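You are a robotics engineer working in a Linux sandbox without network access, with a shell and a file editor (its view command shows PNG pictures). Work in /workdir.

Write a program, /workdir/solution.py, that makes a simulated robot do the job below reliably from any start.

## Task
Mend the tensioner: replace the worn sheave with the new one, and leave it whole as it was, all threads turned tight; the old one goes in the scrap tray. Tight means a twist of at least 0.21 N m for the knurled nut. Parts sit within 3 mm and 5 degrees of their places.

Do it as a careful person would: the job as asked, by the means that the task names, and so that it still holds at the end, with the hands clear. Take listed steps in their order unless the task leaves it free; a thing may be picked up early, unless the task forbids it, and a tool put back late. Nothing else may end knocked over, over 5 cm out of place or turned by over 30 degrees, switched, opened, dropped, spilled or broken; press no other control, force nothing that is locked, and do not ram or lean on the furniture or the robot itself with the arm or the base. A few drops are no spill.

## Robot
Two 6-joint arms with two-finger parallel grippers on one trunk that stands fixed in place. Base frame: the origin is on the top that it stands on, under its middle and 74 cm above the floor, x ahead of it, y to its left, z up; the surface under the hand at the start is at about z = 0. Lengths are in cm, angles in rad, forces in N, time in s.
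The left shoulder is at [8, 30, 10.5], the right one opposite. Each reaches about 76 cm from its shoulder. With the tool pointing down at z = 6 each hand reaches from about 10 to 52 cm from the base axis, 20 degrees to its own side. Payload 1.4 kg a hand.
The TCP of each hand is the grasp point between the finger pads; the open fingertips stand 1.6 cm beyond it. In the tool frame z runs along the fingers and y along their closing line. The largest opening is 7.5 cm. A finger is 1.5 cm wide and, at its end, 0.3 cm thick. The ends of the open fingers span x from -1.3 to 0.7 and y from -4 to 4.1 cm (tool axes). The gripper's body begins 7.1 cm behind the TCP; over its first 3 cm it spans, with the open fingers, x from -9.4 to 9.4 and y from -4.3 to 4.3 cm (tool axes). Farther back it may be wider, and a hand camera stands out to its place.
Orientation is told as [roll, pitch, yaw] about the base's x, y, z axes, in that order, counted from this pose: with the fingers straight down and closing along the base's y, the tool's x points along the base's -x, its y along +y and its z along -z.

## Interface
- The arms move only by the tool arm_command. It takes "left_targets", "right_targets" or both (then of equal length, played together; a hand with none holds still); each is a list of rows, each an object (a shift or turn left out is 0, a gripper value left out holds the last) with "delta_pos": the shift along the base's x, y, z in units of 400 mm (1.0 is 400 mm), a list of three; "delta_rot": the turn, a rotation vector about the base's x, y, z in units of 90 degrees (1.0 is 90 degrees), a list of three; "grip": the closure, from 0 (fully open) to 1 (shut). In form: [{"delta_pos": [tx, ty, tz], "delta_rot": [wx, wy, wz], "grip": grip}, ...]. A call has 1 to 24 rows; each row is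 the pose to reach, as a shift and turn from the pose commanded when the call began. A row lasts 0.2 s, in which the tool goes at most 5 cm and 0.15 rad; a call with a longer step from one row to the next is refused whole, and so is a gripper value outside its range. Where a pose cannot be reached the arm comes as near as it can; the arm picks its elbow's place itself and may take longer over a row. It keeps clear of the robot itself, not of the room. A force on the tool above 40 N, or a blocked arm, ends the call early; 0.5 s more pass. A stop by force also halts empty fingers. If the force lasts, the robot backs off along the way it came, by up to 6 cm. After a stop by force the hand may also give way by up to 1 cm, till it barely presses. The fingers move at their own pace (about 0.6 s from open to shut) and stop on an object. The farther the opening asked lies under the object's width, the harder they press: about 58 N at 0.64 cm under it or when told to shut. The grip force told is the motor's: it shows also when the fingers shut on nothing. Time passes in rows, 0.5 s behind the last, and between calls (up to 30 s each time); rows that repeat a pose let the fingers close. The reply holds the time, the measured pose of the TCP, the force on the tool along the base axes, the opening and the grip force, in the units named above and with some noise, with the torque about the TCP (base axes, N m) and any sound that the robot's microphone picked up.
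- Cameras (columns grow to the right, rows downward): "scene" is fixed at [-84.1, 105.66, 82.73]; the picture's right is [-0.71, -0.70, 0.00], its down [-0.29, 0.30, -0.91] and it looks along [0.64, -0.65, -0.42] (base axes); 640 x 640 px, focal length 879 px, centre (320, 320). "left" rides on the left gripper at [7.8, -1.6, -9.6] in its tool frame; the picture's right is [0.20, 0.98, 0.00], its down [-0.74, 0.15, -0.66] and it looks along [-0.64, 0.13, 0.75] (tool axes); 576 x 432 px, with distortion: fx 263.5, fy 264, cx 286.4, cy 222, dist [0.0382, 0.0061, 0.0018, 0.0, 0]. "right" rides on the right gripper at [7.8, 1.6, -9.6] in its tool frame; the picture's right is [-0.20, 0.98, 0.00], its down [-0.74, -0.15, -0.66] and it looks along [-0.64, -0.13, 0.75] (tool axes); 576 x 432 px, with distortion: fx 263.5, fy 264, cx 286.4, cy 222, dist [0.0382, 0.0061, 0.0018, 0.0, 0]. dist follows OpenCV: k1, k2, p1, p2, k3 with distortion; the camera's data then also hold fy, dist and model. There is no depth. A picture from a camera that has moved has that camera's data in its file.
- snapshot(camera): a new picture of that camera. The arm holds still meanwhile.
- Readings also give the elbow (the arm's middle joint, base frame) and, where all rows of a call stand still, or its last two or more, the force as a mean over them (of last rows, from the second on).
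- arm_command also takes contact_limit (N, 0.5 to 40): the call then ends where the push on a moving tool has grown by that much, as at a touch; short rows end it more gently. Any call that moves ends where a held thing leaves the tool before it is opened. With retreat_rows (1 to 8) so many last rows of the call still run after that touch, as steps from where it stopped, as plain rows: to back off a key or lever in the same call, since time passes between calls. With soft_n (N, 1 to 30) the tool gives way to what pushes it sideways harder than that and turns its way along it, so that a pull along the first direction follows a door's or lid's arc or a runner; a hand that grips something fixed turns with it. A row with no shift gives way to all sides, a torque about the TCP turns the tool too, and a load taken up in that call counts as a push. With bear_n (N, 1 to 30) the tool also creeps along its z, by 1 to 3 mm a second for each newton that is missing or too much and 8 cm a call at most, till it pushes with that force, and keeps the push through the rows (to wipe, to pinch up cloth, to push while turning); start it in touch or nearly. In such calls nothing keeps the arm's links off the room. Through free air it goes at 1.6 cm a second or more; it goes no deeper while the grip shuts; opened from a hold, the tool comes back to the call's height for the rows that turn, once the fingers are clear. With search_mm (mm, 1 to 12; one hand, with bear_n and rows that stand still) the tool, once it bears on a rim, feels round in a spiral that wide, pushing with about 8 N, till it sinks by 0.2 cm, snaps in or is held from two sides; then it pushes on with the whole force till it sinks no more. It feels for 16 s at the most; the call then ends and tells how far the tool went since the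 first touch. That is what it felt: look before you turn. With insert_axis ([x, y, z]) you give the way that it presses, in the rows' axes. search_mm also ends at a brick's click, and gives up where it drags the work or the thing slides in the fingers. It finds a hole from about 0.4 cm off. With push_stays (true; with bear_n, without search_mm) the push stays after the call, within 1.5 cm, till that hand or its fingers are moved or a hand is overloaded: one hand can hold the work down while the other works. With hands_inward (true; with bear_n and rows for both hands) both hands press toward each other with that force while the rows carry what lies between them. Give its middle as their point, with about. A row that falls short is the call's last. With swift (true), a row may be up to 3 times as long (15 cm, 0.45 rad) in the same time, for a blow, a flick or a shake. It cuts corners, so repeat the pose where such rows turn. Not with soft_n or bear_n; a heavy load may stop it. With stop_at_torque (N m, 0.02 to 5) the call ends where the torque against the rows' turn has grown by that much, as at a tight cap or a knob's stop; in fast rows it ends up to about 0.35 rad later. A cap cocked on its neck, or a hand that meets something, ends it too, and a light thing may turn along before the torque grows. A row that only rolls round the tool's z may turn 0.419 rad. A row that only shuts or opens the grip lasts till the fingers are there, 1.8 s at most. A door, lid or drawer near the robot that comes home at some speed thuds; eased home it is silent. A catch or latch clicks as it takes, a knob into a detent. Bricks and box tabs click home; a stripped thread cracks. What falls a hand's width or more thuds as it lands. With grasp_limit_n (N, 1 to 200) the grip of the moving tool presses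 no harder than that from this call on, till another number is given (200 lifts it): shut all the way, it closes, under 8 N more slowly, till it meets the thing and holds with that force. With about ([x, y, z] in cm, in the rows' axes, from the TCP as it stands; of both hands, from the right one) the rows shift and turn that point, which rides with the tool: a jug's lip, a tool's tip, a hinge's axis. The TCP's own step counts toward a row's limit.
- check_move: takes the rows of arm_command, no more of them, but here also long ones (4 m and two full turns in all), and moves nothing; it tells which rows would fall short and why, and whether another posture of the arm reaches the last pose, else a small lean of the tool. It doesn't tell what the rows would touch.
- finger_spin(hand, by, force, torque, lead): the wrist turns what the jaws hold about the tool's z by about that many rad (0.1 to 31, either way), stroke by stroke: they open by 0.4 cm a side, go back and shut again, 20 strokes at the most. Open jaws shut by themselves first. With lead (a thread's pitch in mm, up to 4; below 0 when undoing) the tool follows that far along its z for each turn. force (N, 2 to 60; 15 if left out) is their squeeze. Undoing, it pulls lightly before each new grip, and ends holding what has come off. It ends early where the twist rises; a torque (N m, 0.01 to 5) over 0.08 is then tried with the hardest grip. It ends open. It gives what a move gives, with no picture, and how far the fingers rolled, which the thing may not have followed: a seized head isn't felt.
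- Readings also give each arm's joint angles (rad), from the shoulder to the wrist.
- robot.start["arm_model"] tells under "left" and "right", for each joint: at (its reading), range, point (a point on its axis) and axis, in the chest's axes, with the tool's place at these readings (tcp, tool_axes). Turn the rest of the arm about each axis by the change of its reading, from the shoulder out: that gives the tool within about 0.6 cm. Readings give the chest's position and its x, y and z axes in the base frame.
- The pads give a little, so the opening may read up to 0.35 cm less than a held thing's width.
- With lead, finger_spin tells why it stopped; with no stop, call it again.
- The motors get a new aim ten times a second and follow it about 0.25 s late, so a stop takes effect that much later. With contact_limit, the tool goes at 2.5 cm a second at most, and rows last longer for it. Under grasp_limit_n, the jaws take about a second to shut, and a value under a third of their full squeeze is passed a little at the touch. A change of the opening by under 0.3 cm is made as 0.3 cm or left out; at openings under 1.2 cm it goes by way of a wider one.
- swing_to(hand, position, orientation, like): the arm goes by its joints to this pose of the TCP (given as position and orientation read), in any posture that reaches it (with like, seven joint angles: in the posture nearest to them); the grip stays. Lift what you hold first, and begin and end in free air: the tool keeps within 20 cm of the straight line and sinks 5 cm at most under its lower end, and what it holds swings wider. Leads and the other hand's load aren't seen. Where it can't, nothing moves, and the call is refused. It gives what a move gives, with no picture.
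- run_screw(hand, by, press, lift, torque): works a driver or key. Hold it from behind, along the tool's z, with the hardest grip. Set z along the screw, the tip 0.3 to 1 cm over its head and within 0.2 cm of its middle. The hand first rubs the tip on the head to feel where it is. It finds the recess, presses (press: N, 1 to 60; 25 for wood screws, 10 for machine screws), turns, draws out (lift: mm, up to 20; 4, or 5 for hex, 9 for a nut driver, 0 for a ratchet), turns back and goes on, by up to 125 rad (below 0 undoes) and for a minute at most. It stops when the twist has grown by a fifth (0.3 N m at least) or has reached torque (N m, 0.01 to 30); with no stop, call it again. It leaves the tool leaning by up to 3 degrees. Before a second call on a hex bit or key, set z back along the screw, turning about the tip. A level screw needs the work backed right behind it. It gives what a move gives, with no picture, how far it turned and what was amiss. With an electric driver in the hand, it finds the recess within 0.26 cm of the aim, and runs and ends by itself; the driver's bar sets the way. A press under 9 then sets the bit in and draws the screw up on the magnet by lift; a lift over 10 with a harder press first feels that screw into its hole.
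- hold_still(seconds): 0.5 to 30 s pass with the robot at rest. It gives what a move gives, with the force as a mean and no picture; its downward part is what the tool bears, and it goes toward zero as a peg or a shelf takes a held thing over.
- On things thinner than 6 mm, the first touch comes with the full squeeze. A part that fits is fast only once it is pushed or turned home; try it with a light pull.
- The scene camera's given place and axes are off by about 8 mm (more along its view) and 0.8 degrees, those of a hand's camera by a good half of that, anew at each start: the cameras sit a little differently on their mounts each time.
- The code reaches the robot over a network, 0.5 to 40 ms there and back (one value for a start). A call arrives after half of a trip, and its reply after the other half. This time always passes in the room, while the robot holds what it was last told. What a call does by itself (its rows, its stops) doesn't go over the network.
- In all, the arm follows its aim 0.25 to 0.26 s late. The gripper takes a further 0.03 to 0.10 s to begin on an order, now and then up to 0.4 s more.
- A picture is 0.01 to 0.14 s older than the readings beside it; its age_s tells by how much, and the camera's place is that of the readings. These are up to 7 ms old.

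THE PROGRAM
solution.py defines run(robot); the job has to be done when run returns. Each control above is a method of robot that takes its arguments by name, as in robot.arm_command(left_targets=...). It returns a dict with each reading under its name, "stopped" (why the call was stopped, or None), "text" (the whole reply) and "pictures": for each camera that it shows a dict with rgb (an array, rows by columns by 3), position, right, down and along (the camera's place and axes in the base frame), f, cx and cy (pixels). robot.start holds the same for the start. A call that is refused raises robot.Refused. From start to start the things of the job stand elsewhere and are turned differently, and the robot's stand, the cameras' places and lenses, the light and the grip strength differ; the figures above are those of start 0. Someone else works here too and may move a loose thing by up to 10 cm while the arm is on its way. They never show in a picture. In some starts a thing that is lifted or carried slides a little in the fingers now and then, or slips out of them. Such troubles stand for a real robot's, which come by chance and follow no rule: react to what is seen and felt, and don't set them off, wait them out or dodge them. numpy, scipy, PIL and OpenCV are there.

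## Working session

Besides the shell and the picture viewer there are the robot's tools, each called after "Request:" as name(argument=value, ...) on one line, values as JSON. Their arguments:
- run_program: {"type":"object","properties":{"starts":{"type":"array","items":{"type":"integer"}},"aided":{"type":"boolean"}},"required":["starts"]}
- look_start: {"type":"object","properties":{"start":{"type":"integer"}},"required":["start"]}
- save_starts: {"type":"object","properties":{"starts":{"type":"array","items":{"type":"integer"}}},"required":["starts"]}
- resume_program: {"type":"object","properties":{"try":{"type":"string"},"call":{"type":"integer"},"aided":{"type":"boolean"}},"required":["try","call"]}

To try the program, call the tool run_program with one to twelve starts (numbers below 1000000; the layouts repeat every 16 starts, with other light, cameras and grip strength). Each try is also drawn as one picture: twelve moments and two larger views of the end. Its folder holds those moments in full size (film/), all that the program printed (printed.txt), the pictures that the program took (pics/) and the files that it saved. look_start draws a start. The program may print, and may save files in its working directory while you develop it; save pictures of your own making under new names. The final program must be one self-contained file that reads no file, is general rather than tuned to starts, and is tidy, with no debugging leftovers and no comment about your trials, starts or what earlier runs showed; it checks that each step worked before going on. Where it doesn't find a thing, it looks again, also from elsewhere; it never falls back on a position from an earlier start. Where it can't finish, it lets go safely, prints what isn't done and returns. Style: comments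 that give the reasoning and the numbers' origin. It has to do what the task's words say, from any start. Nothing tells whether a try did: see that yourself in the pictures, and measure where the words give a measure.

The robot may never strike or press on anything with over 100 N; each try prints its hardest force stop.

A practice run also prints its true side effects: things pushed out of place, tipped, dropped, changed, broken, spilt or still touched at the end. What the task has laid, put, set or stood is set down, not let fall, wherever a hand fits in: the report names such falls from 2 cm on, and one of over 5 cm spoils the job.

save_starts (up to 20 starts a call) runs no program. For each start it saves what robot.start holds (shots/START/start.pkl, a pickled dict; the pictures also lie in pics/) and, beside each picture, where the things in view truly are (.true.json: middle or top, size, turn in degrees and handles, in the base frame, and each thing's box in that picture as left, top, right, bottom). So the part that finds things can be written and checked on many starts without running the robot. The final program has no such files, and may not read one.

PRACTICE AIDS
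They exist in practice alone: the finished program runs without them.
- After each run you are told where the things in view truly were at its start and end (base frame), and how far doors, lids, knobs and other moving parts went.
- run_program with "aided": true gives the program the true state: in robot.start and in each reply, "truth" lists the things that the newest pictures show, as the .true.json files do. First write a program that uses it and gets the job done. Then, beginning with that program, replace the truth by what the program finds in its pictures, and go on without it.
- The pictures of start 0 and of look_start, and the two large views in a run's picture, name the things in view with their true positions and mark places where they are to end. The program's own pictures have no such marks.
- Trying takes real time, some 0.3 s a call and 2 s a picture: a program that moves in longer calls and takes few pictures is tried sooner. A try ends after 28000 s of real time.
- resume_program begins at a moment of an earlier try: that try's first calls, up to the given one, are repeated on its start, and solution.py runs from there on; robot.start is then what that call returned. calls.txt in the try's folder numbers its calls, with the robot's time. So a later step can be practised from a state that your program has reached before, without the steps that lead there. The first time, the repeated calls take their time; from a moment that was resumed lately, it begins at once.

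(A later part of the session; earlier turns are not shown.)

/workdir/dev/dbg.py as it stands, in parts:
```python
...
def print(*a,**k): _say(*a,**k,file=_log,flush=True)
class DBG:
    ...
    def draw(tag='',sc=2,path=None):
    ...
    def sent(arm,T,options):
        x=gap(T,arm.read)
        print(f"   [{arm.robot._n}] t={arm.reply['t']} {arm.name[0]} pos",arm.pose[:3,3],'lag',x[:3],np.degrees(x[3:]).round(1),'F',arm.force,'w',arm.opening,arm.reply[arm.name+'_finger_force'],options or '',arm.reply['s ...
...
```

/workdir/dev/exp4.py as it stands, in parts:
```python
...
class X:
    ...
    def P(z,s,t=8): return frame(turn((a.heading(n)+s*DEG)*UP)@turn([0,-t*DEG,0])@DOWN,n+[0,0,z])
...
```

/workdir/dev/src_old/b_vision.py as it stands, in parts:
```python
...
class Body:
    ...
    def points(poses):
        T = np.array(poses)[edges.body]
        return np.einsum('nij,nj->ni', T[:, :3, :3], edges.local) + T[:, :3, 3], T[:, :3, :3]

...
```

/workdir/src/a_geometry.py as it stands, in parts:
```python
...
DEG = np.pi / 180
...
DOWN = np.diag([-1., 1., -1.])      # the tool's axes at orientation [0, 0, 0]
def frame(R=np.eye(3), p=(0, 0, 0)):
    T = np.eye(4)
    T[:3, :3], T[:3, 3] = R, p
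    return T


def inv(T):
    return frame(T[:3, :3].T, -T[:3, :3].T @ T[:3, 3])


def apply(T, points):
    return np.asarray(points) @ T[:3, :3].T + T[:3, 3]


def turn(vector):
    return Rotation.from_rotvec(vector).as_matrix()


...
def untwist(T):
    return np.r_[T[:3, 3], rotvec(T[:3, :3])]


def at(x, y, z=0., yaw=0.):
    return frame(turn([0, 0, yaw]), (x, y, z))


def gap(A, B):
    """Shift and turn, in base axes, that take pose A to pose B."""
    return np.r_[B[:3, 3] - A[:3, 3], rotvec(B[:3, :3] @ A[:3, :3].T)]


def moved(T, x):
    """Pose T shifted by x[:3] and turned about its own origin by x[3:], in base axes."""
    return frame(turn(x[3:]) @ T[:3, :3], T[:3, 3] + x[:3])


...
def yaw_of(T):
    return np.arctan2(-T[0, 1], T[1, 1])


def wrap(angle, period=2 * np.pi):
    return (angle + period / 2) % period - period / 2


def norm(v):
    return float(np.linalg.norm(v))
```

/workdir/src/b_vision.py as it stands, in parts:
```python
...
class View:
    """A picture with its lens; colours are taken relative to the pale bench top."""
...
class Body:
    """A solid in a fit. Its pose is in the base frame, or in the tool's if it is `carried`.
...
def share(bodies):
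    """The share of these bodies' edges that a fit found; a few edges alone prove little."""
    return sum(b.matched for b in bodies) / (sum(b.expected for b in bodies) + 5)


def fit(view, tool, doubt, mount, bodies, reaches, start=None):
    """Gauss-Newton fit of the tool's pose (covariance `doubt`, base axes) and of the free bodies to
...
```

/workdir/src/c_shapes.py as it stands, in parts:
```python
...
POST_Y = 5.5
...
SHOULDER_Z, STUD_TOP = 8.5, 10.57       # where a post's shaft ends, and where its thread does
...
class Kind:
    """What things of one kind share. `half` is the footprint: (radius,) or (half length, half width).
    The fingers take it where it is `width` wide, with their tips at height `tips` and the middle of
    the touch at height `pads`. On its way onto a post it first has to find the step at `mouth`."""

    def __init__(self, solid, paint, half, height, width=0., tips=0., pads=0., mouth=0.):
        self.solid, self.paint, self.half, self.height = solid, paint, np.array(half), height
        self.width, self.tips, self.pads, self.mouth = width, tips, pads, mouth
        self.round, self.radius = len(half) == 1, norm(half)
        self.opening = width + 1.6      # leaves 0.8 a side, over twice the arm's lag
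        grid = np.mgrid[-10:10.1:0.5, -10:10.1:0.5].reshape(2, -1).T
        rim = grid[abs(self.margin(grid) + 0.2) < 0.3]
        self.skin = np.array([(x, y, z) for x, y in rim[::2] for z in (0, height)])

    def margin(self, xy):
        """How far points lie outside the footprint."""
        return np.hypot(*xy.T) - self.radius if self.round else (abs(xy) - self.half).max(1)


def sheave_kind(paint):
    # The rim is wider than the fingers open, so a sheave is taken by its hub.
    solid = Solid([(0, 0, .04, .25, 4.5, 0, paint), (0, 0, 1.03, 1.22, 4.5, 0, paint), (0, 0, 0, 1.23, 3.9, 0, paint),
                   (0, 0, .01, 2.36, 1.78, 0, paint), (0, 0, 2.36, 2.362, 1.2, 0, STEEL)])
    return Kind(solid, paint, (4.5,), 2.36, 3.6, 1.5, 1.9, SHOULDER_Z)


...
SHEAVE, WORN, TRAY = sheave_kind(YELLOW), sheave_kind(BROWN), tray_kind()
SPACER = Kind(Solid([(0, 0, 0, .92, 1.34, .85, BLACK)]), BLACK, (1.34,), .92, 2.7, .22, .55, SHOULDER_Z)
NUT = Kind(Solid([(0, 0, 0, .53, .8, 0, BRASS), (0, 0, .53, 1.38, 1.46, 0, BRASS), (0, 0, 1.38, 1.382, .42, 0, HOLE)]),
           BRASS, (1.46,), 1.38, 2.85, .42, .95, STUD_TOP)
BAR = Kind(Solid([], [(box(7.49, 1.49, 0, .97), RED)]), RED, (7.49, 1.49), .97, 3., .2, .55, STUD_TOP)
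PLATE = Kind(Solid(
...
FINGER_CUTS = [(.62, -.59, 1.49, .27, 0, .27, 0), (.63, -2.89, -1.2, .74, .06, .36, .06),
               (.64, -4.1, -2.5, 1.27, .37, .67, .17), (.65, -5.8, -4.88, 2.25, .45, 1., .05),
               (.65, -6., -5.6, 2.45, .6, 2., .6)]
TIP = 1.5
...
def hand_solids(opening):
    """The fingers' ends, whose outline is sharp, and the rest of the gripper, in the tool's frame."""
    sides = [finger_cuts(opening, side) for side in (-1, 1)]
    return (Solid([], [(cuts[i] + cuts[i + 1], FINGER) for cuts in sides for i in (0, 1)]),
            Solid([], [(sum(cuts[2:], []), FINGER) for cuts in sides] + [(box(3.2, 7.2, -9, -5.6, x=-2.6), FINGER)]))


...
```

```bash
cd /workdir && cat runs/015_start0/log.txt runs/015_start0/printed.txt 2>/dev/null | cut -c1-230 | head -70; echo; cat runs/016_start0/log.txt | cut -c1-230 | tail -95
```

```text
   [2] t=196.7 r pos [25.67 -0.74 12.11] lag [-0.01 -0.07 -0.4 ] [-0.8  0.3  0.2] F [4.7 6.7 2.7] w 2.88 58.1   
  look 0 [3]  pos [25.58 -0.59 12.14] tilt [-6.97  5.81] surprise [-0.1   0.04 -0.02] [-0.08  0.02  0.16] sd [0.01 0.01 0.01] 373 422 {'nutR': (34, 53)}
   [4] t=197.8 r pos [25.63 -0.74 12.5 ] lag [-0.   -0.04 -0.41] [-0.8  0.3  0. ] F [ 0.6  1.5 -0.8] w 2.88 57.2   
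  look 1 [5]  pos [25.61 -0.65 12.6 ] tilt [-6.49  6.56] surprise [-0.01  0.02  0.01] [ 0.03 -0.02  0.02] sd [0.01 0.01 0.01] 374 419 {'nutR': (33, 54)}
   [6] t=198.8 r pos [25.63 -0.72 12.52] lag [-0.02 -0.03 -0.34] [-0.8  0.4 -0. ] F [0.7 1.1 0.7] w 2.88 57.9   
  look 2 [7]  pos [25.62 -0.65 12.6 ] tilt [-6.48  6.56] surprise [ 0. -0.  0.] [-0.01 -0.01 -0.  ] sd [0.01 0.01 0.01] 371 419 {'nutR': (33, 54)}
   [8] t=199.9 r pos [25.65 -0.68 12.5 ] lag [-0.02  0.03 -0.3 ] [-0.6  0.3 -0.1] F [0.9 2.3 0. ] w 2.88 58.5   
  look 3 [9]  pos [25.64 -0.61 12.6 ] tilt [-6.45  6.69] surprise [-0.   -0.01  0.  ] [ 0.04  0.03 -0.  ] sd [0.01 0.01 0.01] 364 417 {'nutR': (30, 53)}
   [10] t=201.0 r pos [25.63 -0.78 12.45] lag [-0.03 -0.02 -0.3 ] [-0.5  0.4 -0.2] F [4.6 9.1 3.9] w 2.88 58.1   
  look 4 [11]  pos [25.62 -0.66 12.54] tilt [-6.51  6.61] surprise [0.01 0.03 0.03] [ 0.02  0.05 -0.01] sd [0.01 0.01 0.01] 370 419 {'nutR': (34, 54)}
      est nutR [25.49 -0.5  10.86] axis [0.42 0.02] yaw 0.5 inhand [ 0.07 -0.02  1.69]
      truth knurled nut [25.5, 10.5, 10.2] yaw -90.0 tilt 0
      truth knurled nut [25.4, -0.5, 11.6] yaw -41.0 tilt 2
CHECKPOINT above call 142
   [12] t=203.0 r pos [25.6  -0.68 11.84] lag [-0.08  0.06  0.15] [-0.1  0.1  0. ] F [2.2 4.  3.1] w 2.88 58.0   
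  look 5 [13]  pos [25.64 -0.67 11.88] tilt [-6.17  7.05] surprise [ 0.05 -0.07  0.01] [-0.02 -0.03 -0.14] sd [0.01 0.01 0.01] 374 421 {'nutR': (31, 51)}
      est nutR [25.52 -0.49 10.22] axis [-0.3  -0.35] yaw 0.5 inhand [ 0.06 -0.02  1.68]
      truth knurled nut [25.5, 10.5, 10.2] yaw -90.0 tilt 0
      truth knurled nut [25.5, -0.5, 11.0] yaw -41.0 tilt 0
   [14] t=207.7 r pos [25.37 -0.43 11.79] lag [ 0.07 -0.07  0.33] [-0.1 -0.4  0.6] F [0.3 1.1 1.7] w 2.88 58.2   
  look 6 [15]  pos [25.31 -0.41 11.8 ] tilt [ 8.74 -3.86] surprise [-0.05  0.03 -0.01] [ 0.02 -0.03  0.15] sd [0.01 0.01 0.01] 330 354 {'nutR': (50, 52)}
      est nutR [25.52 -0.52 10.11] axis [ 0.53 -0.52] yaw -158.8 inhand [ 0.05 -0.02  1.7 ]
      truth knurled nut [25.5, 10.5, 10.2] yaw -90.0 tilt 0
      truth knurled nut [25.5, -0.5, 10.9] yaw 160.0 tilt 0
   [16] t=208.5 r pos [25.33 -0.41 11.8 ] lag [-0.17  0.06 -0.16] [-0.4 -0.3  0.5] F [-3.4 -1.4 -3.4] w 2.88 58.1   
   [17] t=209.5 r pos [25.5  -0.48 11.85] lag [ 0.01 -0.02 -0.12] [-0.4 -0.5  0.3] F [-1.5 -1.4 -0.7] w 4.37 0.0   
  look 7 [18]  pos [25.51 -0.51 11.86] tilt [ 7.8  -3.48] surprise [ 0.02 -0.04  0.01] [ 0.01 -0.08 -0.13] sd [0.01 0.01 0.01] 350 376 {'nutR': (61, 66)}
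      est nutR [25.51 -0.52 10.11] axis [ 0.44 -0.31] yaw -0.0 inhand 
      truth knurled nut [25.5, 10.5, 10.2] yaw -90.0 tilt 0
      truth knurled nut [25.5, -0.5, 10.9] yaw 160.0 tilt 0
   [19] t=214.1 r pos [25.66 -0.58 11.79] lag [ 0.13 -0.08 -0.25] [-0.4 -0.1 -0.1] F [-3.5 -5.2 -3. ] w 4.37 0.1   
   [20] t=215.1 r pos [25.49 -0.66 11.8 ] lag [-0.04 -0.15 -0.23] [-0.5  0.1 -0.1] F [ 1.7  0.7 -0.4] w 2.69 58.1   
   [21] t=219.7 r pos [25.39 -0.49 11.75] lag [-0.11 -0.02  0.03] [-0.   0.3  0.5] F [-4.9 -5.7 -0.7] w 2.69 57.8   
[-0.01, -0.08, 0.1]
  look 8 [22]  pos [25.39 -0.45 11.77] tilt [ 6.97 -3.06] surprise [ 0.01  0.02 -0.01] [ 0.05 -0.02  0.06] sd [0.01 0.01 0.01] 339 363 {'nutR': (45, 45)}
      est nutR [25.51 -0.53 10.05] axis [ 0.7  -0.45] yaw -0.0 inhand 
      truth knurled nut [25.5, 10.5, 10.2] yaw -90.0 tilt 0
      truth knurled nut [25.5, -0.5, 10.8] yaw 0.0 tilt 0
   [23] t=220.6 r pos [25.4  -0.48 11.75] lag [-0.09 -0.01 -0.15] [-0.   0.3  0.5] F [-2.5 -1.3 -0.3] w 2.69 57.8   
   [24] t=221.5 r pos [25.4  -0.48 11.81] lag [-0.09 -0.01 -0.1 ] [0.1 0.2 0.5] F [-0.7 -1.7 -1.3] w 4.39 0.0   
  look 9 [25]  pos [25.42 -0.46 11.81] tilt [ 6.98 -2.98] surprise [-0.   -0.01 -0.02] [ 0.07  0.11 -0.04] sd [0.01 0.01 0.01] 358 384 {'nutR': (62, 66)}
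      est nutR [25.51 -0.52 10.06] axis [ 0.91 -0.6 ] yaw -0.0 inhand 
      truth knurled nut [25.5, 10.5, 10.2] yaw -90.0 tilt 0
      truth knurled nut [25.5, -0.5, 10.8] yaw 0.0 tilt 0
   [26] t=226.2 r pos [25.74 -0.43 11.72] lag [ 0.21  0.08 -0.25] [ 0.2 -0.2 -0.4] F [1.8 2.9 1.1] w 4.39 0.1   
   [27] t=227.1 r pos [25.54 -0.67 11.7 ] lag [ 0.01 -0.16 -0.26] [-0.5  0.2 -0. ] F [-1.4 -1.4 -0.1] w 2.88 57.8   
   [28] t=231.7 r pos [25.46 -0.51 11.62] lag [-0.03 -0.05 -0.04] [-0.2  0.3  0.3] F [-4.8 -7.4  0.8] w 2.88 58.4   
[0.14, 0.03, 0.11]
  look 10 [29]  pos [25.43 -0.46 11.67] tilt [ 7.1  -3.25] surprise [-0.    0.06  0.02] [ 0.03 -0.02  0.36] sd [0.01 0.01 0.01] 347 372 {'nutR': (49, 55)}
      est nutR [25.5  -0.52 10.  ] axis [ 1.09 -0.62] yaw -0.0 inhand 
      truth knurled nut [25.5, 10.5, 10.2] yaw -90.0 tilt 0
      truth knurled nut [25.5, -0.5, 10.8] yaw -159.0 tilt 0
   [30] t=232.6 r pos [25.45 -0.43 11.67] lag [-0.04  0.03 -0.18] [-0.1  0.2  0.7] F [-1.   0.4  0. ] w 2.88 57.7   
   [31] t=233.3 r pos [25.45 -0.44 11.66] lag [-0.04  0.02 -0.19] [-0.1  0.2  0.7] F [-0.3 -0.5 -0.8] w 4.37 0.1   
  look 11 [32]  pos [25.43 -0.48 11.68] tilt [ 7.03 -3.27] surprise [ 0.01 -0.03 -0.02] [-0.06  0.04 -0.35] sd [0.01 0.01 0.01] 357 383 {'nutR': (59, 66)}
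      est nutR [25.48 -0.51 10.02] axis [ 1.19 -0.77] yaw -0.0 inhand 
      truth knurled nut [25.5, 10.5, 10.2] yaw -90.0 tilt 0
      truth knurled nut [25.5, -0.5, 10.8] yaw -159.0 tilt 0
   [33] t=238.0 r pos [25.53 -0.48 11.74] lag [ 0.    0.03 -0.17] [-0.4 -0.1 -0.1] F [-1.9 -3.3 -3.2] w 4.37 0.1   
   [34] t=238.9 r pos [25.47 -0.54 11.75] lag [-0.06 -0.04 -0.16] [-0.4  0.1 -0.1] F [ 0.5 -0.2 -0.7] w 2.69 57.5   
   [35] t=243.4 r pos [25.51 -0.48 11.7 ] lag [ 0.02 -0.02  0.09] [-0.2 -0.3  0.5] F [1.5 1.4 4.1] w 2.69 58.3   
[-0.1, 0.17, 0.11]
  look 12 [36]  pos [25.57 -0.53 11.72] tilt [ 7.61 -3.21] surprise [ 0.08 -0.08  0.02] [-0.05  0.03 -0.13] sd [0.01 0.01 0.01] 341 364 {'nutR': (45, 51)}
      est nutR [25.48 -0.51  9.97] axis [ 1.38 -0.84] yaw -0.0 inhand 
      truth knurled nut [25.5, 10.5, 10.2] yaw -90.0 tilt 0
      truth knurled nut [25.5, -0.5, 10.7] yaw 44.0 tilt 0
   [37] t=244.3 r pos [25.55 -0.53 11.71] lag [ 0.06 -0.06 -0.12] [-0.2 -0.3  0.2] F [ 0.2  0.6 -0.1] w 2.69 57.8   
   [38] t=245.2 r pos [25.55 -0.54 11.72] lag [ 0.06 -0.07 -0.11] [-0.1 -0.1  0.3] F [-0.3  0.5 -1.5] w 4.37 0.1   
  look 13 [39]  pos [25.52 -0.5  11.73] tilt [ 7.47 -3.22] surprise [-0.    0.01 -0.02] [-0.08 -0.1  -0.04] sd [0.01 0.01 0.01] 349 378 {'nutR': (57, 67)}
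      est nutR [25.47 -0.49  9.98] axis [ 1.53 -0.89] yaw -0.0 inhand 

      est nutR [25.5  -0.5   9.53] axis [ 0. -0.] yaw 0.0 inhand 
      truth knurled nut [25.5, 10.5, 10.2] yaw -90.0 tilt 0
      truth knurled nut [25.5, -0.5, 10.3] yaw -136.0 tilt 0
   [32] t=343.4 r pos [25.41 -0.46 11.27] lag [-0.07  0.02 -0.2 ] [-0.2  0.4  0.5] F [1.2 2.3 1.1] w 4.39 0.0   
   [33] t=347.9 r pos [25.67 -0.41 11.24] lag [ 0.15  0.09 -0.22] [-0.1 -0.3 -0.2] F [ 1.1 -0.8 -0.6] w 4.39 0.0   
   [34] t=348.9 r pos [25.48 -0.6  11.17] lag [-0.04 -0.1  -0.28] [-0.5  0.3 -0.3] F [-0.4 -1.   0.4] w 2.88 57.6   
CHECKPOINT g6 call 214
   [35] t=354.6 r pos [25.41 -0.46 11.16] lag [-0.09  0.01 -0.23] [-0.3  0.2  0.8] F [ 0.7  1.5 -0.5] w 2.88 58.0 {'stop_at_torque': 0.15}  
[0.49, -0.17, 0.08]
  look 6 [36]  pos [25.47 -0.47 11.18] tilt [ 7.11 -3.3 ] surprise [0.   0.03 0.02] [ 0.09 -0.08  0.04] sd [0.01 0.01 0.01] 339 371 {'nutR': (46, 57)}
      est nutR [25.5  -0.5   9.48] axis [ 0. -0.] yaw 0.0 inhand 
      truth knurled nut [25.5, 10.5, 10.2] yaw -90.0 tilt 0
      truth knurled nut [25.5, -0.5, 10.2] yaw 65.0 tilt 0
   [37] t=355.7 r pos [25.47 -0.45 11.18] lag [-0.03 -0.02 -0.23] [-0.2  0.3  0.4] F [ 0.6  2.2 -0.1] w 4.37 0.1   
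   [38] t=360.2 r pos [25.72 -0.48 11.21] lag [ 0.19  0.03 -0.2 ] [-0.1 -0.2 -0.5] F [-1.2 -3.1 -2.3] w 4.37 0.1   
   [39] t=361.1 r pos [25.55 -0.64 11.23] lag [ 0.02 -0.13 -0.18] [-0.3  0.2 -0.2] F [ 1.2  0.  -0.6] w 2.69 58.1   
CHECKPOINT g7 call 219
   [40] t=366.8 r pos [25.37 -0.52 11.21] lag [-0.32  0.02 -0.1 ] [ 0.1  1.5 37.5] F [-1.   0.1  0.2] w 2.69 58.0 {'stop_at_torque': 0.15} stopped in row 16 (right hand): the torque grew by the amount asked; the commanded pose is 
[-0.28, 0.03, -0.09]
  look 7 [41]  pos [25.36 -0.52 11.21] tilt [7.63 1.75] surprise [ 0.01 -0.01 -0.04] [ 0.02 -0.17 -0.29] sd [0.01 0.01 0.01] 459 514 {'nutR': (45, 48)}
      est nutR [25.5  -0.5   9.43] axis [ 0. -0.] yaw 0.0 inhand 
      truth knurled nut [25.5, 10.5, 10.2] yaw -90.0 tilt 0
      truth knurled nut [25.5, -0.5, 10.2] yaw -53.0 tilt 0
t: 366.8
left_position: [39.63, 29.6, 11.39]
left_orientation: [-0.005, 0.025, 0.0]
left_ft_force: [1.2, 0.3, 0.2]
left_ft_torque: [0.02, 0.02, 0.0]
left_grip_width: 7.49
left_finger_force: 0.1
left_joint angles: [0.009, 0.447, 0.0, 1.325, 1.395, 1.566, 0.009]
left_elbow: [19.42, 29.9, 34.29]
right_position: [25.89, -1.1, 11.33]
right_orientation: [-0.024, -0.122, 0.172]
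right_ft_force: [-1.0, 0.1, 0.2]
right_ft_torque: [-0.28, 0.03, -0.09]
right_grip_width: 2.69
right_finger_force: 58.0
right_joint angles: [0.93, 0.36, 0.0, 1.431, 1.279, 1.672, 0.756]
right_elbow: [12.71, -21.0, 35.21]
right joints allow a turn about the tool's z of: [1.222, -2.967]
chest position: [0.01, -0.02, 10.51]
chest axes: [[1.0, 0.0, 0.0], [0.0, 1.0, 0.0], [0.0, 0.0, 1.0]]
stopped in row 16 (right hand): the torque grew by the amount asked; the commanded pose is now the measured one
CHECKPOINT snug call 221
   [42] t=367.9 r pos [25.43 -0.56 11.18] lag [ 0.05 -0.03  0.  ] [-0.   0.   1.5] F [0.6 0.8 1. ] w 2.69 58.1   
[-0.21, -0.08, 0.15] 
  look 8 [43]  pos [25.36 -0.52 11.21] tilt [7.63 1.72] surprise [-0.05  0.01 -0.03] [0.02 0.02 0.27] sd [0.01 0.01 0.01] 458 519 {}
      truth knurled nut [25.5, 10.5, 10.2] yaw -90.0 tilt 0
      truth knurled nut [25.5, -0.5, 10.2] yaw -54.0 tilt 0
   [44] t=368.9 r pos [25.36 -0.55 11.15] lag [ 0.04 -0.03  0.  ] [0.  0.  2.3] F [ 0.4 -1.3  0. ] w 2.69 58.2   
[0.22, -0.12, 0.19] 
  look 9 [45]  pos [25.37 -0.52 11.21] tilt [7.65 1.51] surprise [-0.01  0.01  0.  ] [-0.03  0.02  0.05] sd [0.01 0.01 0.01] 460 513 {}
      truth knurled nut [25.5, 10.5, 10.2] yaw -90.0 tilt 0
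      truth knurled nut [25.5, -0.5, 10.2] yaw -55.0 tilt 0
   [46] t=369.9 r pos [25.36 -0.54 11.16] lag [ 0.06 -0.03  0.  ] [-0.1 -0.1  2.4] F [-0.5  0.6  0.1] w 2.69 58.3   
[0.4, -0.07, 0.24] 
  look 10 [47]  pos [25.36 -0.51 11.21] tilt [7.66 1.23] surprise [-0.01 -0.01  0.01] [ 0.02  0.02 -0.01] sd [0.01 0.01 0.01] 439 481 {}
      truth knurled nut [25.5, 10.5, 10.2] yaw -90.0 tilt 0
      truth knurled nut [25.5, -0.5, 10.2] yaw -57.0 tilt 0
   [48] t=370.9 r pos [25.35 -0.55 11.19] lag [ 0.07 -0.03  0.02] [-0.1 -0.1  2.6] F [4.6 5.7 1.9] w 2.69 58.3   
[0.19, 0.03, 0.25] 
  look 11 [49]  pos [25.36 -0.51 11.21] tilt [7.66 0.97] surprise [-0.02  0.01 -0.02] [-0.03  0.05  0.02] sd [0.01 0.01 0.01] 437 471 {}
      truth knurled nut [25.5, 10.5, 10.2] yaw -90.0 tilt 0
      truth knurled nut [25.5, -0.5, 10.2] yaw -59.0 tilt 0
   [50] t=372.0 r pos [25.33 -0.53 11.16] lag [ 0.07 -0.03  0.  ] [-0.2 -0.1  3.1] F [ 0.3 -0.8  0.5] w 2.69 58.1   
[0.36, -0.02, 0.25] 
  look 12 [51]  pos [25.36 -0.5  11.21] tilt [7.66 0.73] surprise [ 0.04 -0.    0.02] [ 0.04 -0.08  0.  ] sd [0.01 0.01 0.01] 429 465 {}
      truth knurled nut [25.5, 10.5, 10.2] yaw -90.0 tilt 0
      truth knurled nut [25.5, -0.5, 10.2] yaw -60.0 tilt 0
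   [52] t=373.0 r pos [25.36 -0.52 11.18] lag [ 0.07 -0.02  0.  ] [-0.2 -0.2  3.3] F [2.2 1.2 2.2] w 2.69 58.1   
[0.2, 0.08, 0.37] 
  look 13 [53]  pos [25.36 -0.5  11.22] tilt [7.76 0.43] surprise [-0.01  0.01 -0.01] [-0.04 -0.02  0.01] sd [0.01 0.01 0.01] 412 445 {}
      truth knurled nut [25.5, 10.5, 10.2] yaw -90.0 tilt 0
      truth knurled nut [25.5, -0.5, 10.2] yaw -62.0 tilt 0
   [54] t=374.0 r pos [25.34 -0.51 11.17] lag [ 0.08 -0.02 -0.01] [-0.2 -0.3  3.5] F [2.3 1.5 1.9] w 2.69 57.8   
[0.35, 0.05, 0.42] 
  look 14 [55]  pos [25.36 -0.49 11.21] tilt [7.77 0.2 ] surprise [-0.01 -0.02  0.02] [-0.04  0.02 -0.  ] sd [0.01 0.01 0.01] 404 440 {}
      truth knurled nut [25.5, 10.5, 10.2] yaw -90.0 tilt 0
      truth knurled nut [25.5, -0.5, 10.2] yaw -64.0 tilt 0
   [56] t=375.1 r pos [25.34 -0.52 11.18] lag [ 0.09 -0.02 -0.01] [-0.1 -0.2  3.7] F [2.5 2.4 2. ] w 2.69 58.0   
[0.01, 0.01, 0.41] 
  look 15 [57]  pos [25.35 -0.49 11.21] tilt [7.75 0.12] surprise [ 0.02  0.   -0.  ] [-0.   -0.09  0.05] sd [0.01 0.01 0.01] 395 426 {}
      truth knurled nut [25.5, 10.5, 10.2] yaw -90.0 tilt 0
      truth knurled nut [25.5, -0.5, 10.2] yaw -65.0 tilt 0
   [58] t=376.1 r pos [25.35 -0.48 11.15] lag [ 0.1   0.02 -0.04] [-0.1 -0.3  4. ] F [3.3 4.8 5.2] w 2.69 58.0   
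[0.26, -0.05, 0.44] 
  look 16 [59]  pos [25.35 -0.48 11.21] tilt [ 7.79 -0.21] surprise [ 0.01 -0.01  0.  ] [-0.02  0.02 -0.03] sd [0.01 0.01 0.01] 383 414 {}
      truth knurled nut [25.5, 10.5, 10.2] yaw -90.0 tilt 0
      truth knurled nut [25.5, -0.5, 10.2] yaw -67.0 tilt 0
   [60] t=377.1 r pos [25.34 -0.49 11.17] lag [ 0.09  0.02 -0.03] [-0.1 -0.4  4.2] F [-0.1 -2.3 -0.6] w 2.69 57.9   
[-0.05, 0.07, 0.59] 
  look 17 [61]  pos [25.35 -0.48 11.21] tilt [ 7.83 -0.35] surprise [-0.01  0.02 -0.02] [ 0.02 -0.07  0.03] sd [0.01 0.01 0.01] 382 409 {}
      truth knurled nut [25.5, 10.5, 10.2] yaw -90.0 tilt 0
      truth knurled nut [25.5, -0.5, 10.2] yaw -68.0 tilt 0
```

```bash
cd /workdir && cat runs/017_start0/log.txt | grep -v look | cut -c1-200; echo; grep -E "TRIAL|truth" runs/019_start0/log.txt | cut -c1-200; cat runs/020_start0/printed.txt | tail -20
```

```text
   [2] t=368.4 r pos [25.38 -0.52 11.17] lag [ 0.08 -0.01 -0.02] [-0.3 -0.5  3.7] F [3.2 1.8 1.5] w 2.69 58.1   
   torque 0.5 [-90.0, -67.0] []
   [4] t=369.4 r pos [25.33 -0.52 11.14] lag [ 0.09 -0.02 -0.06] [-0.1 -0.2  1. ] F [2.1 3.2 0.8] w 4.39 0.0   
   torque 0.05 [-90.0, -67.0] []
   [6] t=370.7 r pos [25.36 -0.51 11.14] lag [ 0.09 -0.01 -0.06] [-0.1 -0.2  0.9] F [2.1 2.6 0.3] w 4.39 0.1   
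   torque 0.07 [-90.0, -67.0] []
   [8] t=372.1 r pos [25.35 -0.48 11.13] lag [ 0.08  0.01 -0.08] [-0.  -0.   0.9] F [1.1 3.  0.8] w 2.71 58.0   
   torque 0.12 [-90.0, -67.0] []
   [10] t=373.2 r pos [25.33 -0.48 11.13] lag [ 0.1   0.01 -0.08] [-0.  -0.1  3.7] F [2.5 1.4 0.9] w 2.71 57.6   
   torque 0.48 [-90.0, -68.0] []
   [12] t=374.2 r pos [25.34 -0.46 11.13] lag [ 0.11  0.01 -0.08] [-0.2 -0.3  4.7] F [2.3 1.5 0.5] w 2.71 57.9   
   torque 0.61 [-90.0, -71.0] []
   [14] t=375.3 r pos [25.32 -0.44 11.11] lag [ 0.13  0.02 -0.09] [-0.2 -0.3  3.1] F [ 0.7 -0.6 -0.6] w 2.71 57.9   
   torque 0.32 [-90.0, -77.0] []
   [16] t=376.3 r pos [25.32 -0.46 11.12] lag [ 0.13  0.   -0.09] [-0.1 -0.4  5.8] F [ 1.9  0.6 -0.3] w 2.71 57.9   
   torque 0.78 [-90.0, -78.0] []
   [18] t=377.4 r pos [25.35 -0.42 11.13] lag [ 0.16  0.01 -0.08] [-0.3 -0.7  5.2] F [ 1.8  1.1 -0.4] w 2.71 58.0   
   torque 0.69 [-90.0, -83.0] []
   [20] t=378.5 r pos [25.3  -0.41 11.14] lag [ 0.13  0.   -0.12] [-0.5 -0.8  3.7] F [-2.5 -5.6 -1.2] w 2.76 57.4   
   torque 0.46 [-90.0, -87.0] []
   [22] t=379.5 r pos [25.36 -0.35 11.17] lag [ 0.15  0.02 -0.09] [-0.4 -0.7  5.6] F [1.9 1.8 1.2] w 2.76 58.0   
   torque 0.77 [-90.0, -88.0] []
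   [24] t=380.6 r pos [25.27 -0.34 11.09] lag [ 0.11  0.03 -0.15] [-0.5 -0.6  3.6] F [-3.2 -4.8 -0.9] w 2.81 57.7   
   torque 0.43 [-90.0, -90.0] []
   [26] t=381.6 r pos [25.29 -0.26 11.16] lag [ 0.13  0.08 -0.13] [-0.2 -0.7  5.2] F [2.9 2.4 0.5] w 2.83 58.4   
   torque 0.78 [-90.0, -91.0] []
   [28] t=382.7 r pos [25.18 -0.27 11.07] lag [ 0.08  0.08 -0.15] [-0.3 -0.5  4.9] F [-3.6 -2.3  0.6] w 2.88 58.7   
   torque 0.61 [-90.0, -91.0] []
   [30] t=383.7 r pos [25.24 -0.2  11.14] lag [ 0.11  0.07 -0.14] [-0.5 -0.5  4.1] F [ 0.7  1.1 -0.3] w 2.88 58.2   
   torque 0.55 [-90.0, -91.0] []
   [32] t=384.8 r pos [25.35 -0.29 11.13] lag [ 0.24  0.01 -0.13] [-0.3 -0.7  3.5] F [0.8 0.9 0.5] w 2.88 57.4   
   torque 0.48 [-90.0, -91.0] []
   [34] t=385.8 r pos [25.4  -0.38 11.1 ] lag [ 0.29 -0.12 -0.15] [-0.5 -0.7  2.4] F [ 0.3 -1.   0. ] w 2.86 57.9   
   torque 0.29 [-90.0, -91.0] []
   [36] t=386.9 r pos [25.5  -0.42 11.11] lag [ 0.37 -0.18 -0.16] [-0.7 -1.   1.8] F [ 1.1  1.3 -0.4] w 2.83 58.0   
   torque 0.2 [-90.0, -91.0] []

TRIAL [0, 0] 0 above [ 0.06 -0.01  2.41] [ 0.03 -0.01] -0.010254679662664575
TRIAL   pressed [ 0.07 -0.01  1.1 ] depth 0.73 [ 1.4  1.9 -0.8]
      truth tie bar [25.6, 5.0, 10.1] yaw -90.0 tilt 0
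TRIAL [0, 0] 0 above [0.01 0.02 2.38] [ 0.22 -0.06] -0.046578431530995466
TRIAL   pressed [-0.02 -0.03  1.04] depth 0.79 [1.4 1.8 0.5]
      truth tie bar [25.5, 5.0, 10.0] yaw -90.0 tilt 1
TRIAL [0.1, 0] 0 above [ 0.13 -0.03  2.41] [-0.23 -0.11] 0.056713027170309765
TRIAL   pressed [ 0.07 -0.09  1.12] depth 0.71 [1.3 3.2 0.3]
      truth tie bar [25.6, 4.9, 10.1] yaw -90.0 tilt 0
TRIAL [0, 0.1] 0 above [-0.07  0.17  2.27] [-0.12  0.03] 0.17330142503982546
TRIAL   pressed [-0.1   0.01  1.23] depth 0.6 [2.1 3.  0. ]
      truth tie bar [25.4, 5.0, 10.2] yaw -90.0 tilt 0
TRIAL [-0.2, 0] 0 above [-0.15  0.01  2.37] [-0.26 -0.06] -0.11471710215427001
TRIAL   pressed [-0.12 -0.    1.22] depth 0.61 [ 0.2  1.9 -0.9]
      truth tie bar [25.4, 5.0, 10.2] yaw -90.0 tilt 0
TRIAL [0, -0.2] 0 above [ 0.01 -0.24  2.23] [0.08 0.  ] -0.07393189925284792
TRIAL   pressed [ 0.   -0.28  2.13] depth -0.3 [1.7 3.1 3.3]
TRIAL   spiral [ 0.14 -0.54  2.07] depth -0.24 [2.1 2.1 3.7]
      truth tie bar [25.7, 4.5, 11.0] yaw -90.0 tilt 0
TRIAL [0, 0] 1 above [-0.06  0.04  2.12] [ 0.77 -0.03] 1.3299854482759368
TRIAL   pressed [-0.08 -0.02  1.99] depth -0.16 [2.7 3.7 4.4]
TRIAL   spiral [-0.02 -0.01  1.46] depth 0.37 [0.8 1.9 0.9]
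      truth tie bar [25.5, 5.0, 10.4] yaw -89.0 tilt 1
TRIAL [0.2, 0.2] 0 above [0.23 0.25 2.23] [-0.29 -0.02] 0.20763568837154553
TRIAL   pressed [0.27 0.23 2.1 ] depth -0.27 [1.7 2.4 4.3]
TRIAL   spiral [ 0.35 -0.18  2.07] depth -0.24 [0.2 0.4 3.5]
      truth tie bar [25.9, 4.8, 11.0] yaw -90.0 tilt 1
TRIAL [0.1, -0.1] -1 above [-0.01 -0.06  2.34] [0.03 0.03] -0.9194842387672059
TRIAL   pressed [-0.04 -0.04  1.06] depth 0.77 [ 1.8  0.7 -0.3]
      truth tie bar [25.5, 5.0, 10.0] yaw -91.0 tilt 0
      truth tie bar [17.1, 4.9, 0.5] yaw -90.0 tilt 0
CHECKPOINT spup 452
CHECKPOINT spoff 526
CHECKPOINT shup 538
CHECKPOINT shoff 605
```

```bash
cd /workdir && cat > src/d_arm.py <<'EOF'
# ---------------------------------------------------------------- an arm
JOINTS = [0, 1, 3, 4, 5, 6]     # the third reading is no joint of these arms
# The hand is not where the motors say. The error is taken as linear in 24 faults, here with their
# likely sizes: each joint's offset and scale, and a shift and turn of the tool and of the arm's foot.
FAULTS = np.r_[np.repeat([.035, .015, .2, .01], [6, 6, 3, 3]), 1.5, 1.5, .7, .02, .02, .04]
PLAY = np.repeat([.08, .004], 3)        # what these leave unexplained from one picture to the next


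class Mishap(Exception):
    """Something went otherwise than planned; the part in hand is tried again."""


class Arm:
    """Poses are true ones, except `read` and `aim`, which are as the motors tell and take them."""

    def __init__(self, robot, name):
        self.robot, self.name, self.inward = robot, name, -1 if name == 'left' else 1
        start = robot.start
        model, chest = start['arm_model'][name], np.array(start['chest position'])
        self.home, self.limits = np.array(model['at'])[JOINTS], np.array(model['range'])[JOINTS]
        self.points, self.axes = np.array(model['point'])[JOINTS] + chest, np.array(model['axis'])[JOINTS]
        self.axes /= np.linalg.norm(self.axes, axis=1)[:, None]
        self.tool = frame(Rotation.from_matrix(np.array(model['tool_axes']).T).as_matrix(), model['tcp'] + chest)
        self.foot = self.points[0, :2]
        self.faults, self.fault_doubt, self.residue = np.zeros(len(FAULTS)), np.diag(FAULTS ** 2), np.zeros(6)
        self.held, self.resting = None, False
        self.note(start)
        self.aim = self.read
        self.view = View(start['pictures'][name])
        self.told_mount = self.mount = inv(self.read) @ self.view.pose
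        self.mount_share = 0
        self.fit_mount()

    def note(self, reply):
        n = self.name
        self.read = frame(Rotation.from_euler('xyz', reply[n + '_orientation']).as_matrix() @ DOWN, reply[n + '_position'])
        self.joints = np.array(reply[n + '_joint angles'])[JOINTS]
        self.opening, self.torque = reply[n + '_grip_width'], reply[n + '_ft_torque'][2]

    def snapshot(self):
        self.view = View(self.robot.snapshot(camera=self.name)['pictures'][self.name])
        self.read, self.residue = self.view.pose @ inv(self.told_mount), np.zeros(6)

    def hand_bodies(self):
        return [Body(solid, np.eye(4), carried=True, used=False) for solid in hand_solids(round(self.opening, 1))]

    def fit_mount(self):
        """Finds where the camera really sits from how it sees the fingers; the clearest picture counts."""
        tips, rest = hand_solids(self.opening)
        bodies = [Body(tips, np.eye(4)), Body(rest, np.eye(4), used=False)]
        doubt = np.diag(np.repeat([.35, .003], 3) ** 2)
        mount, _ = fit(self.view, self.told_mount, doubt, np.eye(4), bodies, (20, 12, 6, 3, 2))
        if share(bodies) > self.mount_share:
            self.mount, self.mount_share = mount, share(bodies)

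    # -- kinematics
    def forward(self, q):
        """The tool's pose at these joint angles, and its Jacobian."""
        T, columns = np.eye(4), []
        for point, axis, R in zip(self.points, self.axes, turn(self.axes * (q - self.home)[:, None])):
            columns.append((apply(T, point), T[:3, :3] @ axis))
            T = T @ frame(R, point - R @ point)
        T = T @ self.tool
        point, axis = np.array(columns).transpose(1, 0, 2)
        return T, np.c_[np.cross(axis, T[:3, 3] - point), axis].T

    def solve(self, T):
        """Joint angles for a pose, by damped least squares; None if there are none."""
        scale = np.repeat([1, 20], 3)       # a turn counts as at the end of a 20 cm hand
        q = self.home.copy()
        q[0], q[5] = self.heading(T[:, 3]) * self.axes[0, 2], self.spin(T) * self.axes[5, 2]
        for _ in range(20):
            now, J = self.forward(q)
            miss, J = gap(now, T) * scale, J * scale[:, None]
            if norm(miss) < 0.02:
                return q
            step = np.linalg.solve(J.T @ J + 0.5 * np.eye(6), J.T @ miss)
            q += step * min(1, 0.4 / abs(step).max())
        return None

    def reaches(self, T):
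        """Whether a pose leaves every joint 0.04 rad for corrections."""
        q = self.solve(self.as_read(T)) if 13 < self.radius(T[:, 3]) < 54 else None
        return q is not None and np.minimum(q - self.limits[:, 0], self.limits[:, 1] - q).min() > 0.04

    def radius(self, point):
        return norm(point[:2] - self.foot)

    def heading(self, point):
        return np.arctan2(*(point[:2] - self.foot)[::-1])

    def spin(self, T):
        return wrap(yaw_of(T) - self.heading(T[:, 3]))

    def outlook(self, heading, radius):
        """A pose from which the camera sees the bench, with the fingers 2.5 cm above all on it."""
        return at(*self.foot, 0, heading) @ frame(turn([0, -6 * DEG, 0]) @ DOWN, (radius, 0, 15))

    # -- the error of the readings, learnt from the pictures by a Kalman filter
    def levers(self, q):
        """How each fault shifts and turns the tool."""
        T, J = self.forward(q)
        foot = np.eye(6)
        foot[:3, 3:] = np.cross(np.eye(3), T[:3, 3] - np.r_[self.foot, 0]).T
        return np.hstack([J, J * (q - self.home), np.kron(np.eye(2), T[:3, :3]), foot])

    def error(self, q):
        return self.levers(q) @ self.faults + self.residue

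    @property
    def pose(self):
        return moved(self.read, self.error(self.joints))

    @property
    def doubt(self):
        A = self.levers(self.joints)
        return A @ self.fault_doubt @ A.T + np.diag(PLAY ** 2)

    def learn(self, pose, doubt):
        """Takes in the pose and covariance that a fit has made of `self.pose` and `self.doubt`."""
        A, error, before = self.levers(self.joints), gap(self.read, pose), self.doubt
        gain = self.fault_doubt @ A.T @ np.linalg.inv(before)
        self.faults = self.faults + gain @ (error - A @ self.faults)
        self.fault_doubt = self.fault_doubt - gain @ (before - doubt) @ gain.T
        self.residue = error - A @ self.faults

    def as_read(self, T):
        q = self.solve(moved(T, -self.error(self.joints)))
        return moved(T, -self.error(self.joints if q is None else q))

    # -- moves
    def send(self, aims, opening=None, **options):
        """Plays aims as rows. Tells whether they ran out; only a stop that was asked for is no mishap."""
        grip = {} if opening is None else {'grip': float(np.clip(1 - opening / 7.5, 0, 1))}
        for i in range(0, len(aims), 24):
            steps = [gap(self.aim, T) for T in aims[i:i + 24]]
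            rows = [{'delta_pos': (x[:3] / 40).tolist(), 'delta_rot': (x[3:] / (90 * DEG)).tolist(), **grip} for x in steps]
            try:
                reply = self.robot.arm_command(**{self.name + '_targets': rows}, **options)
            except self.robot.Refused as refusal:
                raise Mishap(f'a move was refused: {refusal}')
            self.note(reply)
            trouble = reply['stopped'] or ('out of reach' if 'out of reach' in reply['text'] else None)
            self.aim = self.read if trouble else aims[i:i + 24][-1]
            DBG.sent(self, reply, aims[i:i + 24][-1], options)
            if trouble and options and 'torque' in trouble:
                return False
            if trouble:
                raise Mishap(f'the {self.name} arm stopped: {trouble}')
        return True

    def line(self, aim, step=1.5):
        """Goes straight to an aim, `step` cm a row at most."""
        x = gap(self.aim, aim)
        n = int(max(norm(x[:3]) / step, norm(x[3:]) / 0.1)) + 1
        self.send([moved(self.aim, x * k / n) for k in range(1, n + 1)] + [aim])

    def go(self, T, step=1.5):
        self.line(self.as_read(T), step)

    def steer(self, T, step=0.7):
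        """Moves the aim by what the hand is off a pose, but never over 1.2 cm (12 N) beyond it."""
        goal = self.as_read(T)
        beyond = gap(self.read, self.aim)
        beyond[:3] *= min(1, 1.2 / (norm(beyond[:3]) + 1e-9))
        self.line(moved(goal, beyond), step)

    def off(self, T):
        """How far the hand is from a pose; a turn counts as at the end of the tie bar's 5.5 cm."""
        x = gap(self.pose, T)
        return max(norm(x[:2]), abs(x[2]) / 1.5, POST_Y * norm(x[3:]))

    def cross(self, T, opening=None):
        """Goes to a far pose: straight, but no nearer to the arm's foot than the nearer end is."""
        a, b = self.aim, self.as_read(T)
        yaws = [self.heading(P[:, 3]) + self.spin(P) for P in (a, b)]
        leans = [at(0, 0, 0, -yaw) @ frame(P[:3, :3]) for yaw, P in zip(yaws, (a, b))]
        least = min(self.radius(a[:, 3]), self.radius(b[:, 3]))
        n = int(max(norm(gap(a, b)[:3]) / 2.2, (abs(yaws[1] - yaws[0]) + norm(gap(*leans))) / 0.11)) + 1
        aims = []
        for s in np.arange(1, n + 1) / n:
            p = (1 - s) * a[:3, 3] + s * b[:3, 3]
            p[:2] = self.foot + (p[:2] - self.foot) * max(1, least / self.radius(p))
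            aims.append(at(*p, (1 - s) * yaws[0] + s * yaws[1]) @ moved(leans[0], s * gap(*leans)))
        self.send(aims + [b], opening)

    def grip(self, opening):
        self.send([self.aim], opening)


EOF
python - <<'EOF'
import re
p='/workdir/src/c_shapes.py'
s=open(p).read()
s=s.replace('''    the touch at height `pads`. On its way onto a post it first has to find the step at `mouth`."""''','''    the touch at height `pads`. Below the height `mouth` it has found its way onto a post."""''')
s=s.replace('''        return np.hypot(*xy.T) - self.radius if self.round else (abs(xy) - self.half).max(1)
''','''        return np.hypot(*xy.T) - self.radius if self.round else (abs(xy) - self.half).max(1)

    def grip(self, tilt):
        """The hand's pose in the part's frame. It leans about the closing line, so the pads stay upright."""
        R = turn([0, -tilt, 0]) @ DOWN
        z = self.tips + TIP * np.cos(tilt) + FINGER_CUTS[0][0] * np.sin(tilt)
        return frame(R, (-(R @ [-0.1, 0, (z - self.pads) / np.cos(tilt)])[0], 0, z))
''')
s=s.replace("3.6, 1.5, 1.9, SHOULDER_Z)","3.6, 1.5, 1.9, SHOULDER_Z - .5)")
s=s.replace("2.7, .22, .55, SHOULDER_Z)","2.7, .22, .55, SHOULDER_Z - .45)")
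s=s.replace("2.85, .42, .95, STUD_TOP)","2.85, .42, .95, STUD_TOP - .2)")
s=s.replace("3., .2, .55, STUD_TOP)","3., .2, .55, STUD_TOP - .5)")
open(p,'w').write(s)
EOF
cat > /tmp/t1.py <<'EOF'
import pickle,glob,sys,os
os.chdir('/tmp')
src=''.join(open('/workdir/'+f).read() for f in ['src/a_geometry.py','dev/dbg.py','src/b_vision.py','src/c_shapes.py','src/d_arm.py'])
exec(src); print=_say
class R: pass
out=[]
for k in range(76):
    r=R(); r.start=pickle.load(open(f'/workdir/shots/{k}/start.pkl','rb'))
    for h in('left','right'):
        t=time.time(); a=Arm(r,h); x=untwist(inv(a.told_mount)@a.mount)
        out.append(np.r_[x[:3],np.degrees(x[3:]),a.mount_share])
        if a.mount_share<.8 or k<2: print(k,h,out[-1],round(time.time()-t,2)); DBG.draw(path=f'/tmp/m_{k}_{h}.jpg')
out=np.array(out); print(out.mean(0),out.std(0),out[:,-1].min())
EOF
python /tmp/t1.py
```

```text
0 left [0.15 0.33 0.22 0.03 0.   0.03 0.94] 0.03
0 right [-0.08 -0.04 -0.1   0.02  0.04  0.19  0.93] 0.03
1 left [ 0.06  0.12  1.12 -0.03  0.06  0.22  0.96] 0.03
1 right [-0.16  0.3   0.65 -0.04  0.04  0.15  0.91] 0.03
21 left [ 0.34  0.31  0.16 -0.03  0.03 -0.02  0.47] 0.02
[ 0.02 -0.   -0.03 -0.    0.01  0.02  0.93] [0.26 0.28 0.57 0.04 0.04 0.14 0.05] 0.4672897196261682
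```

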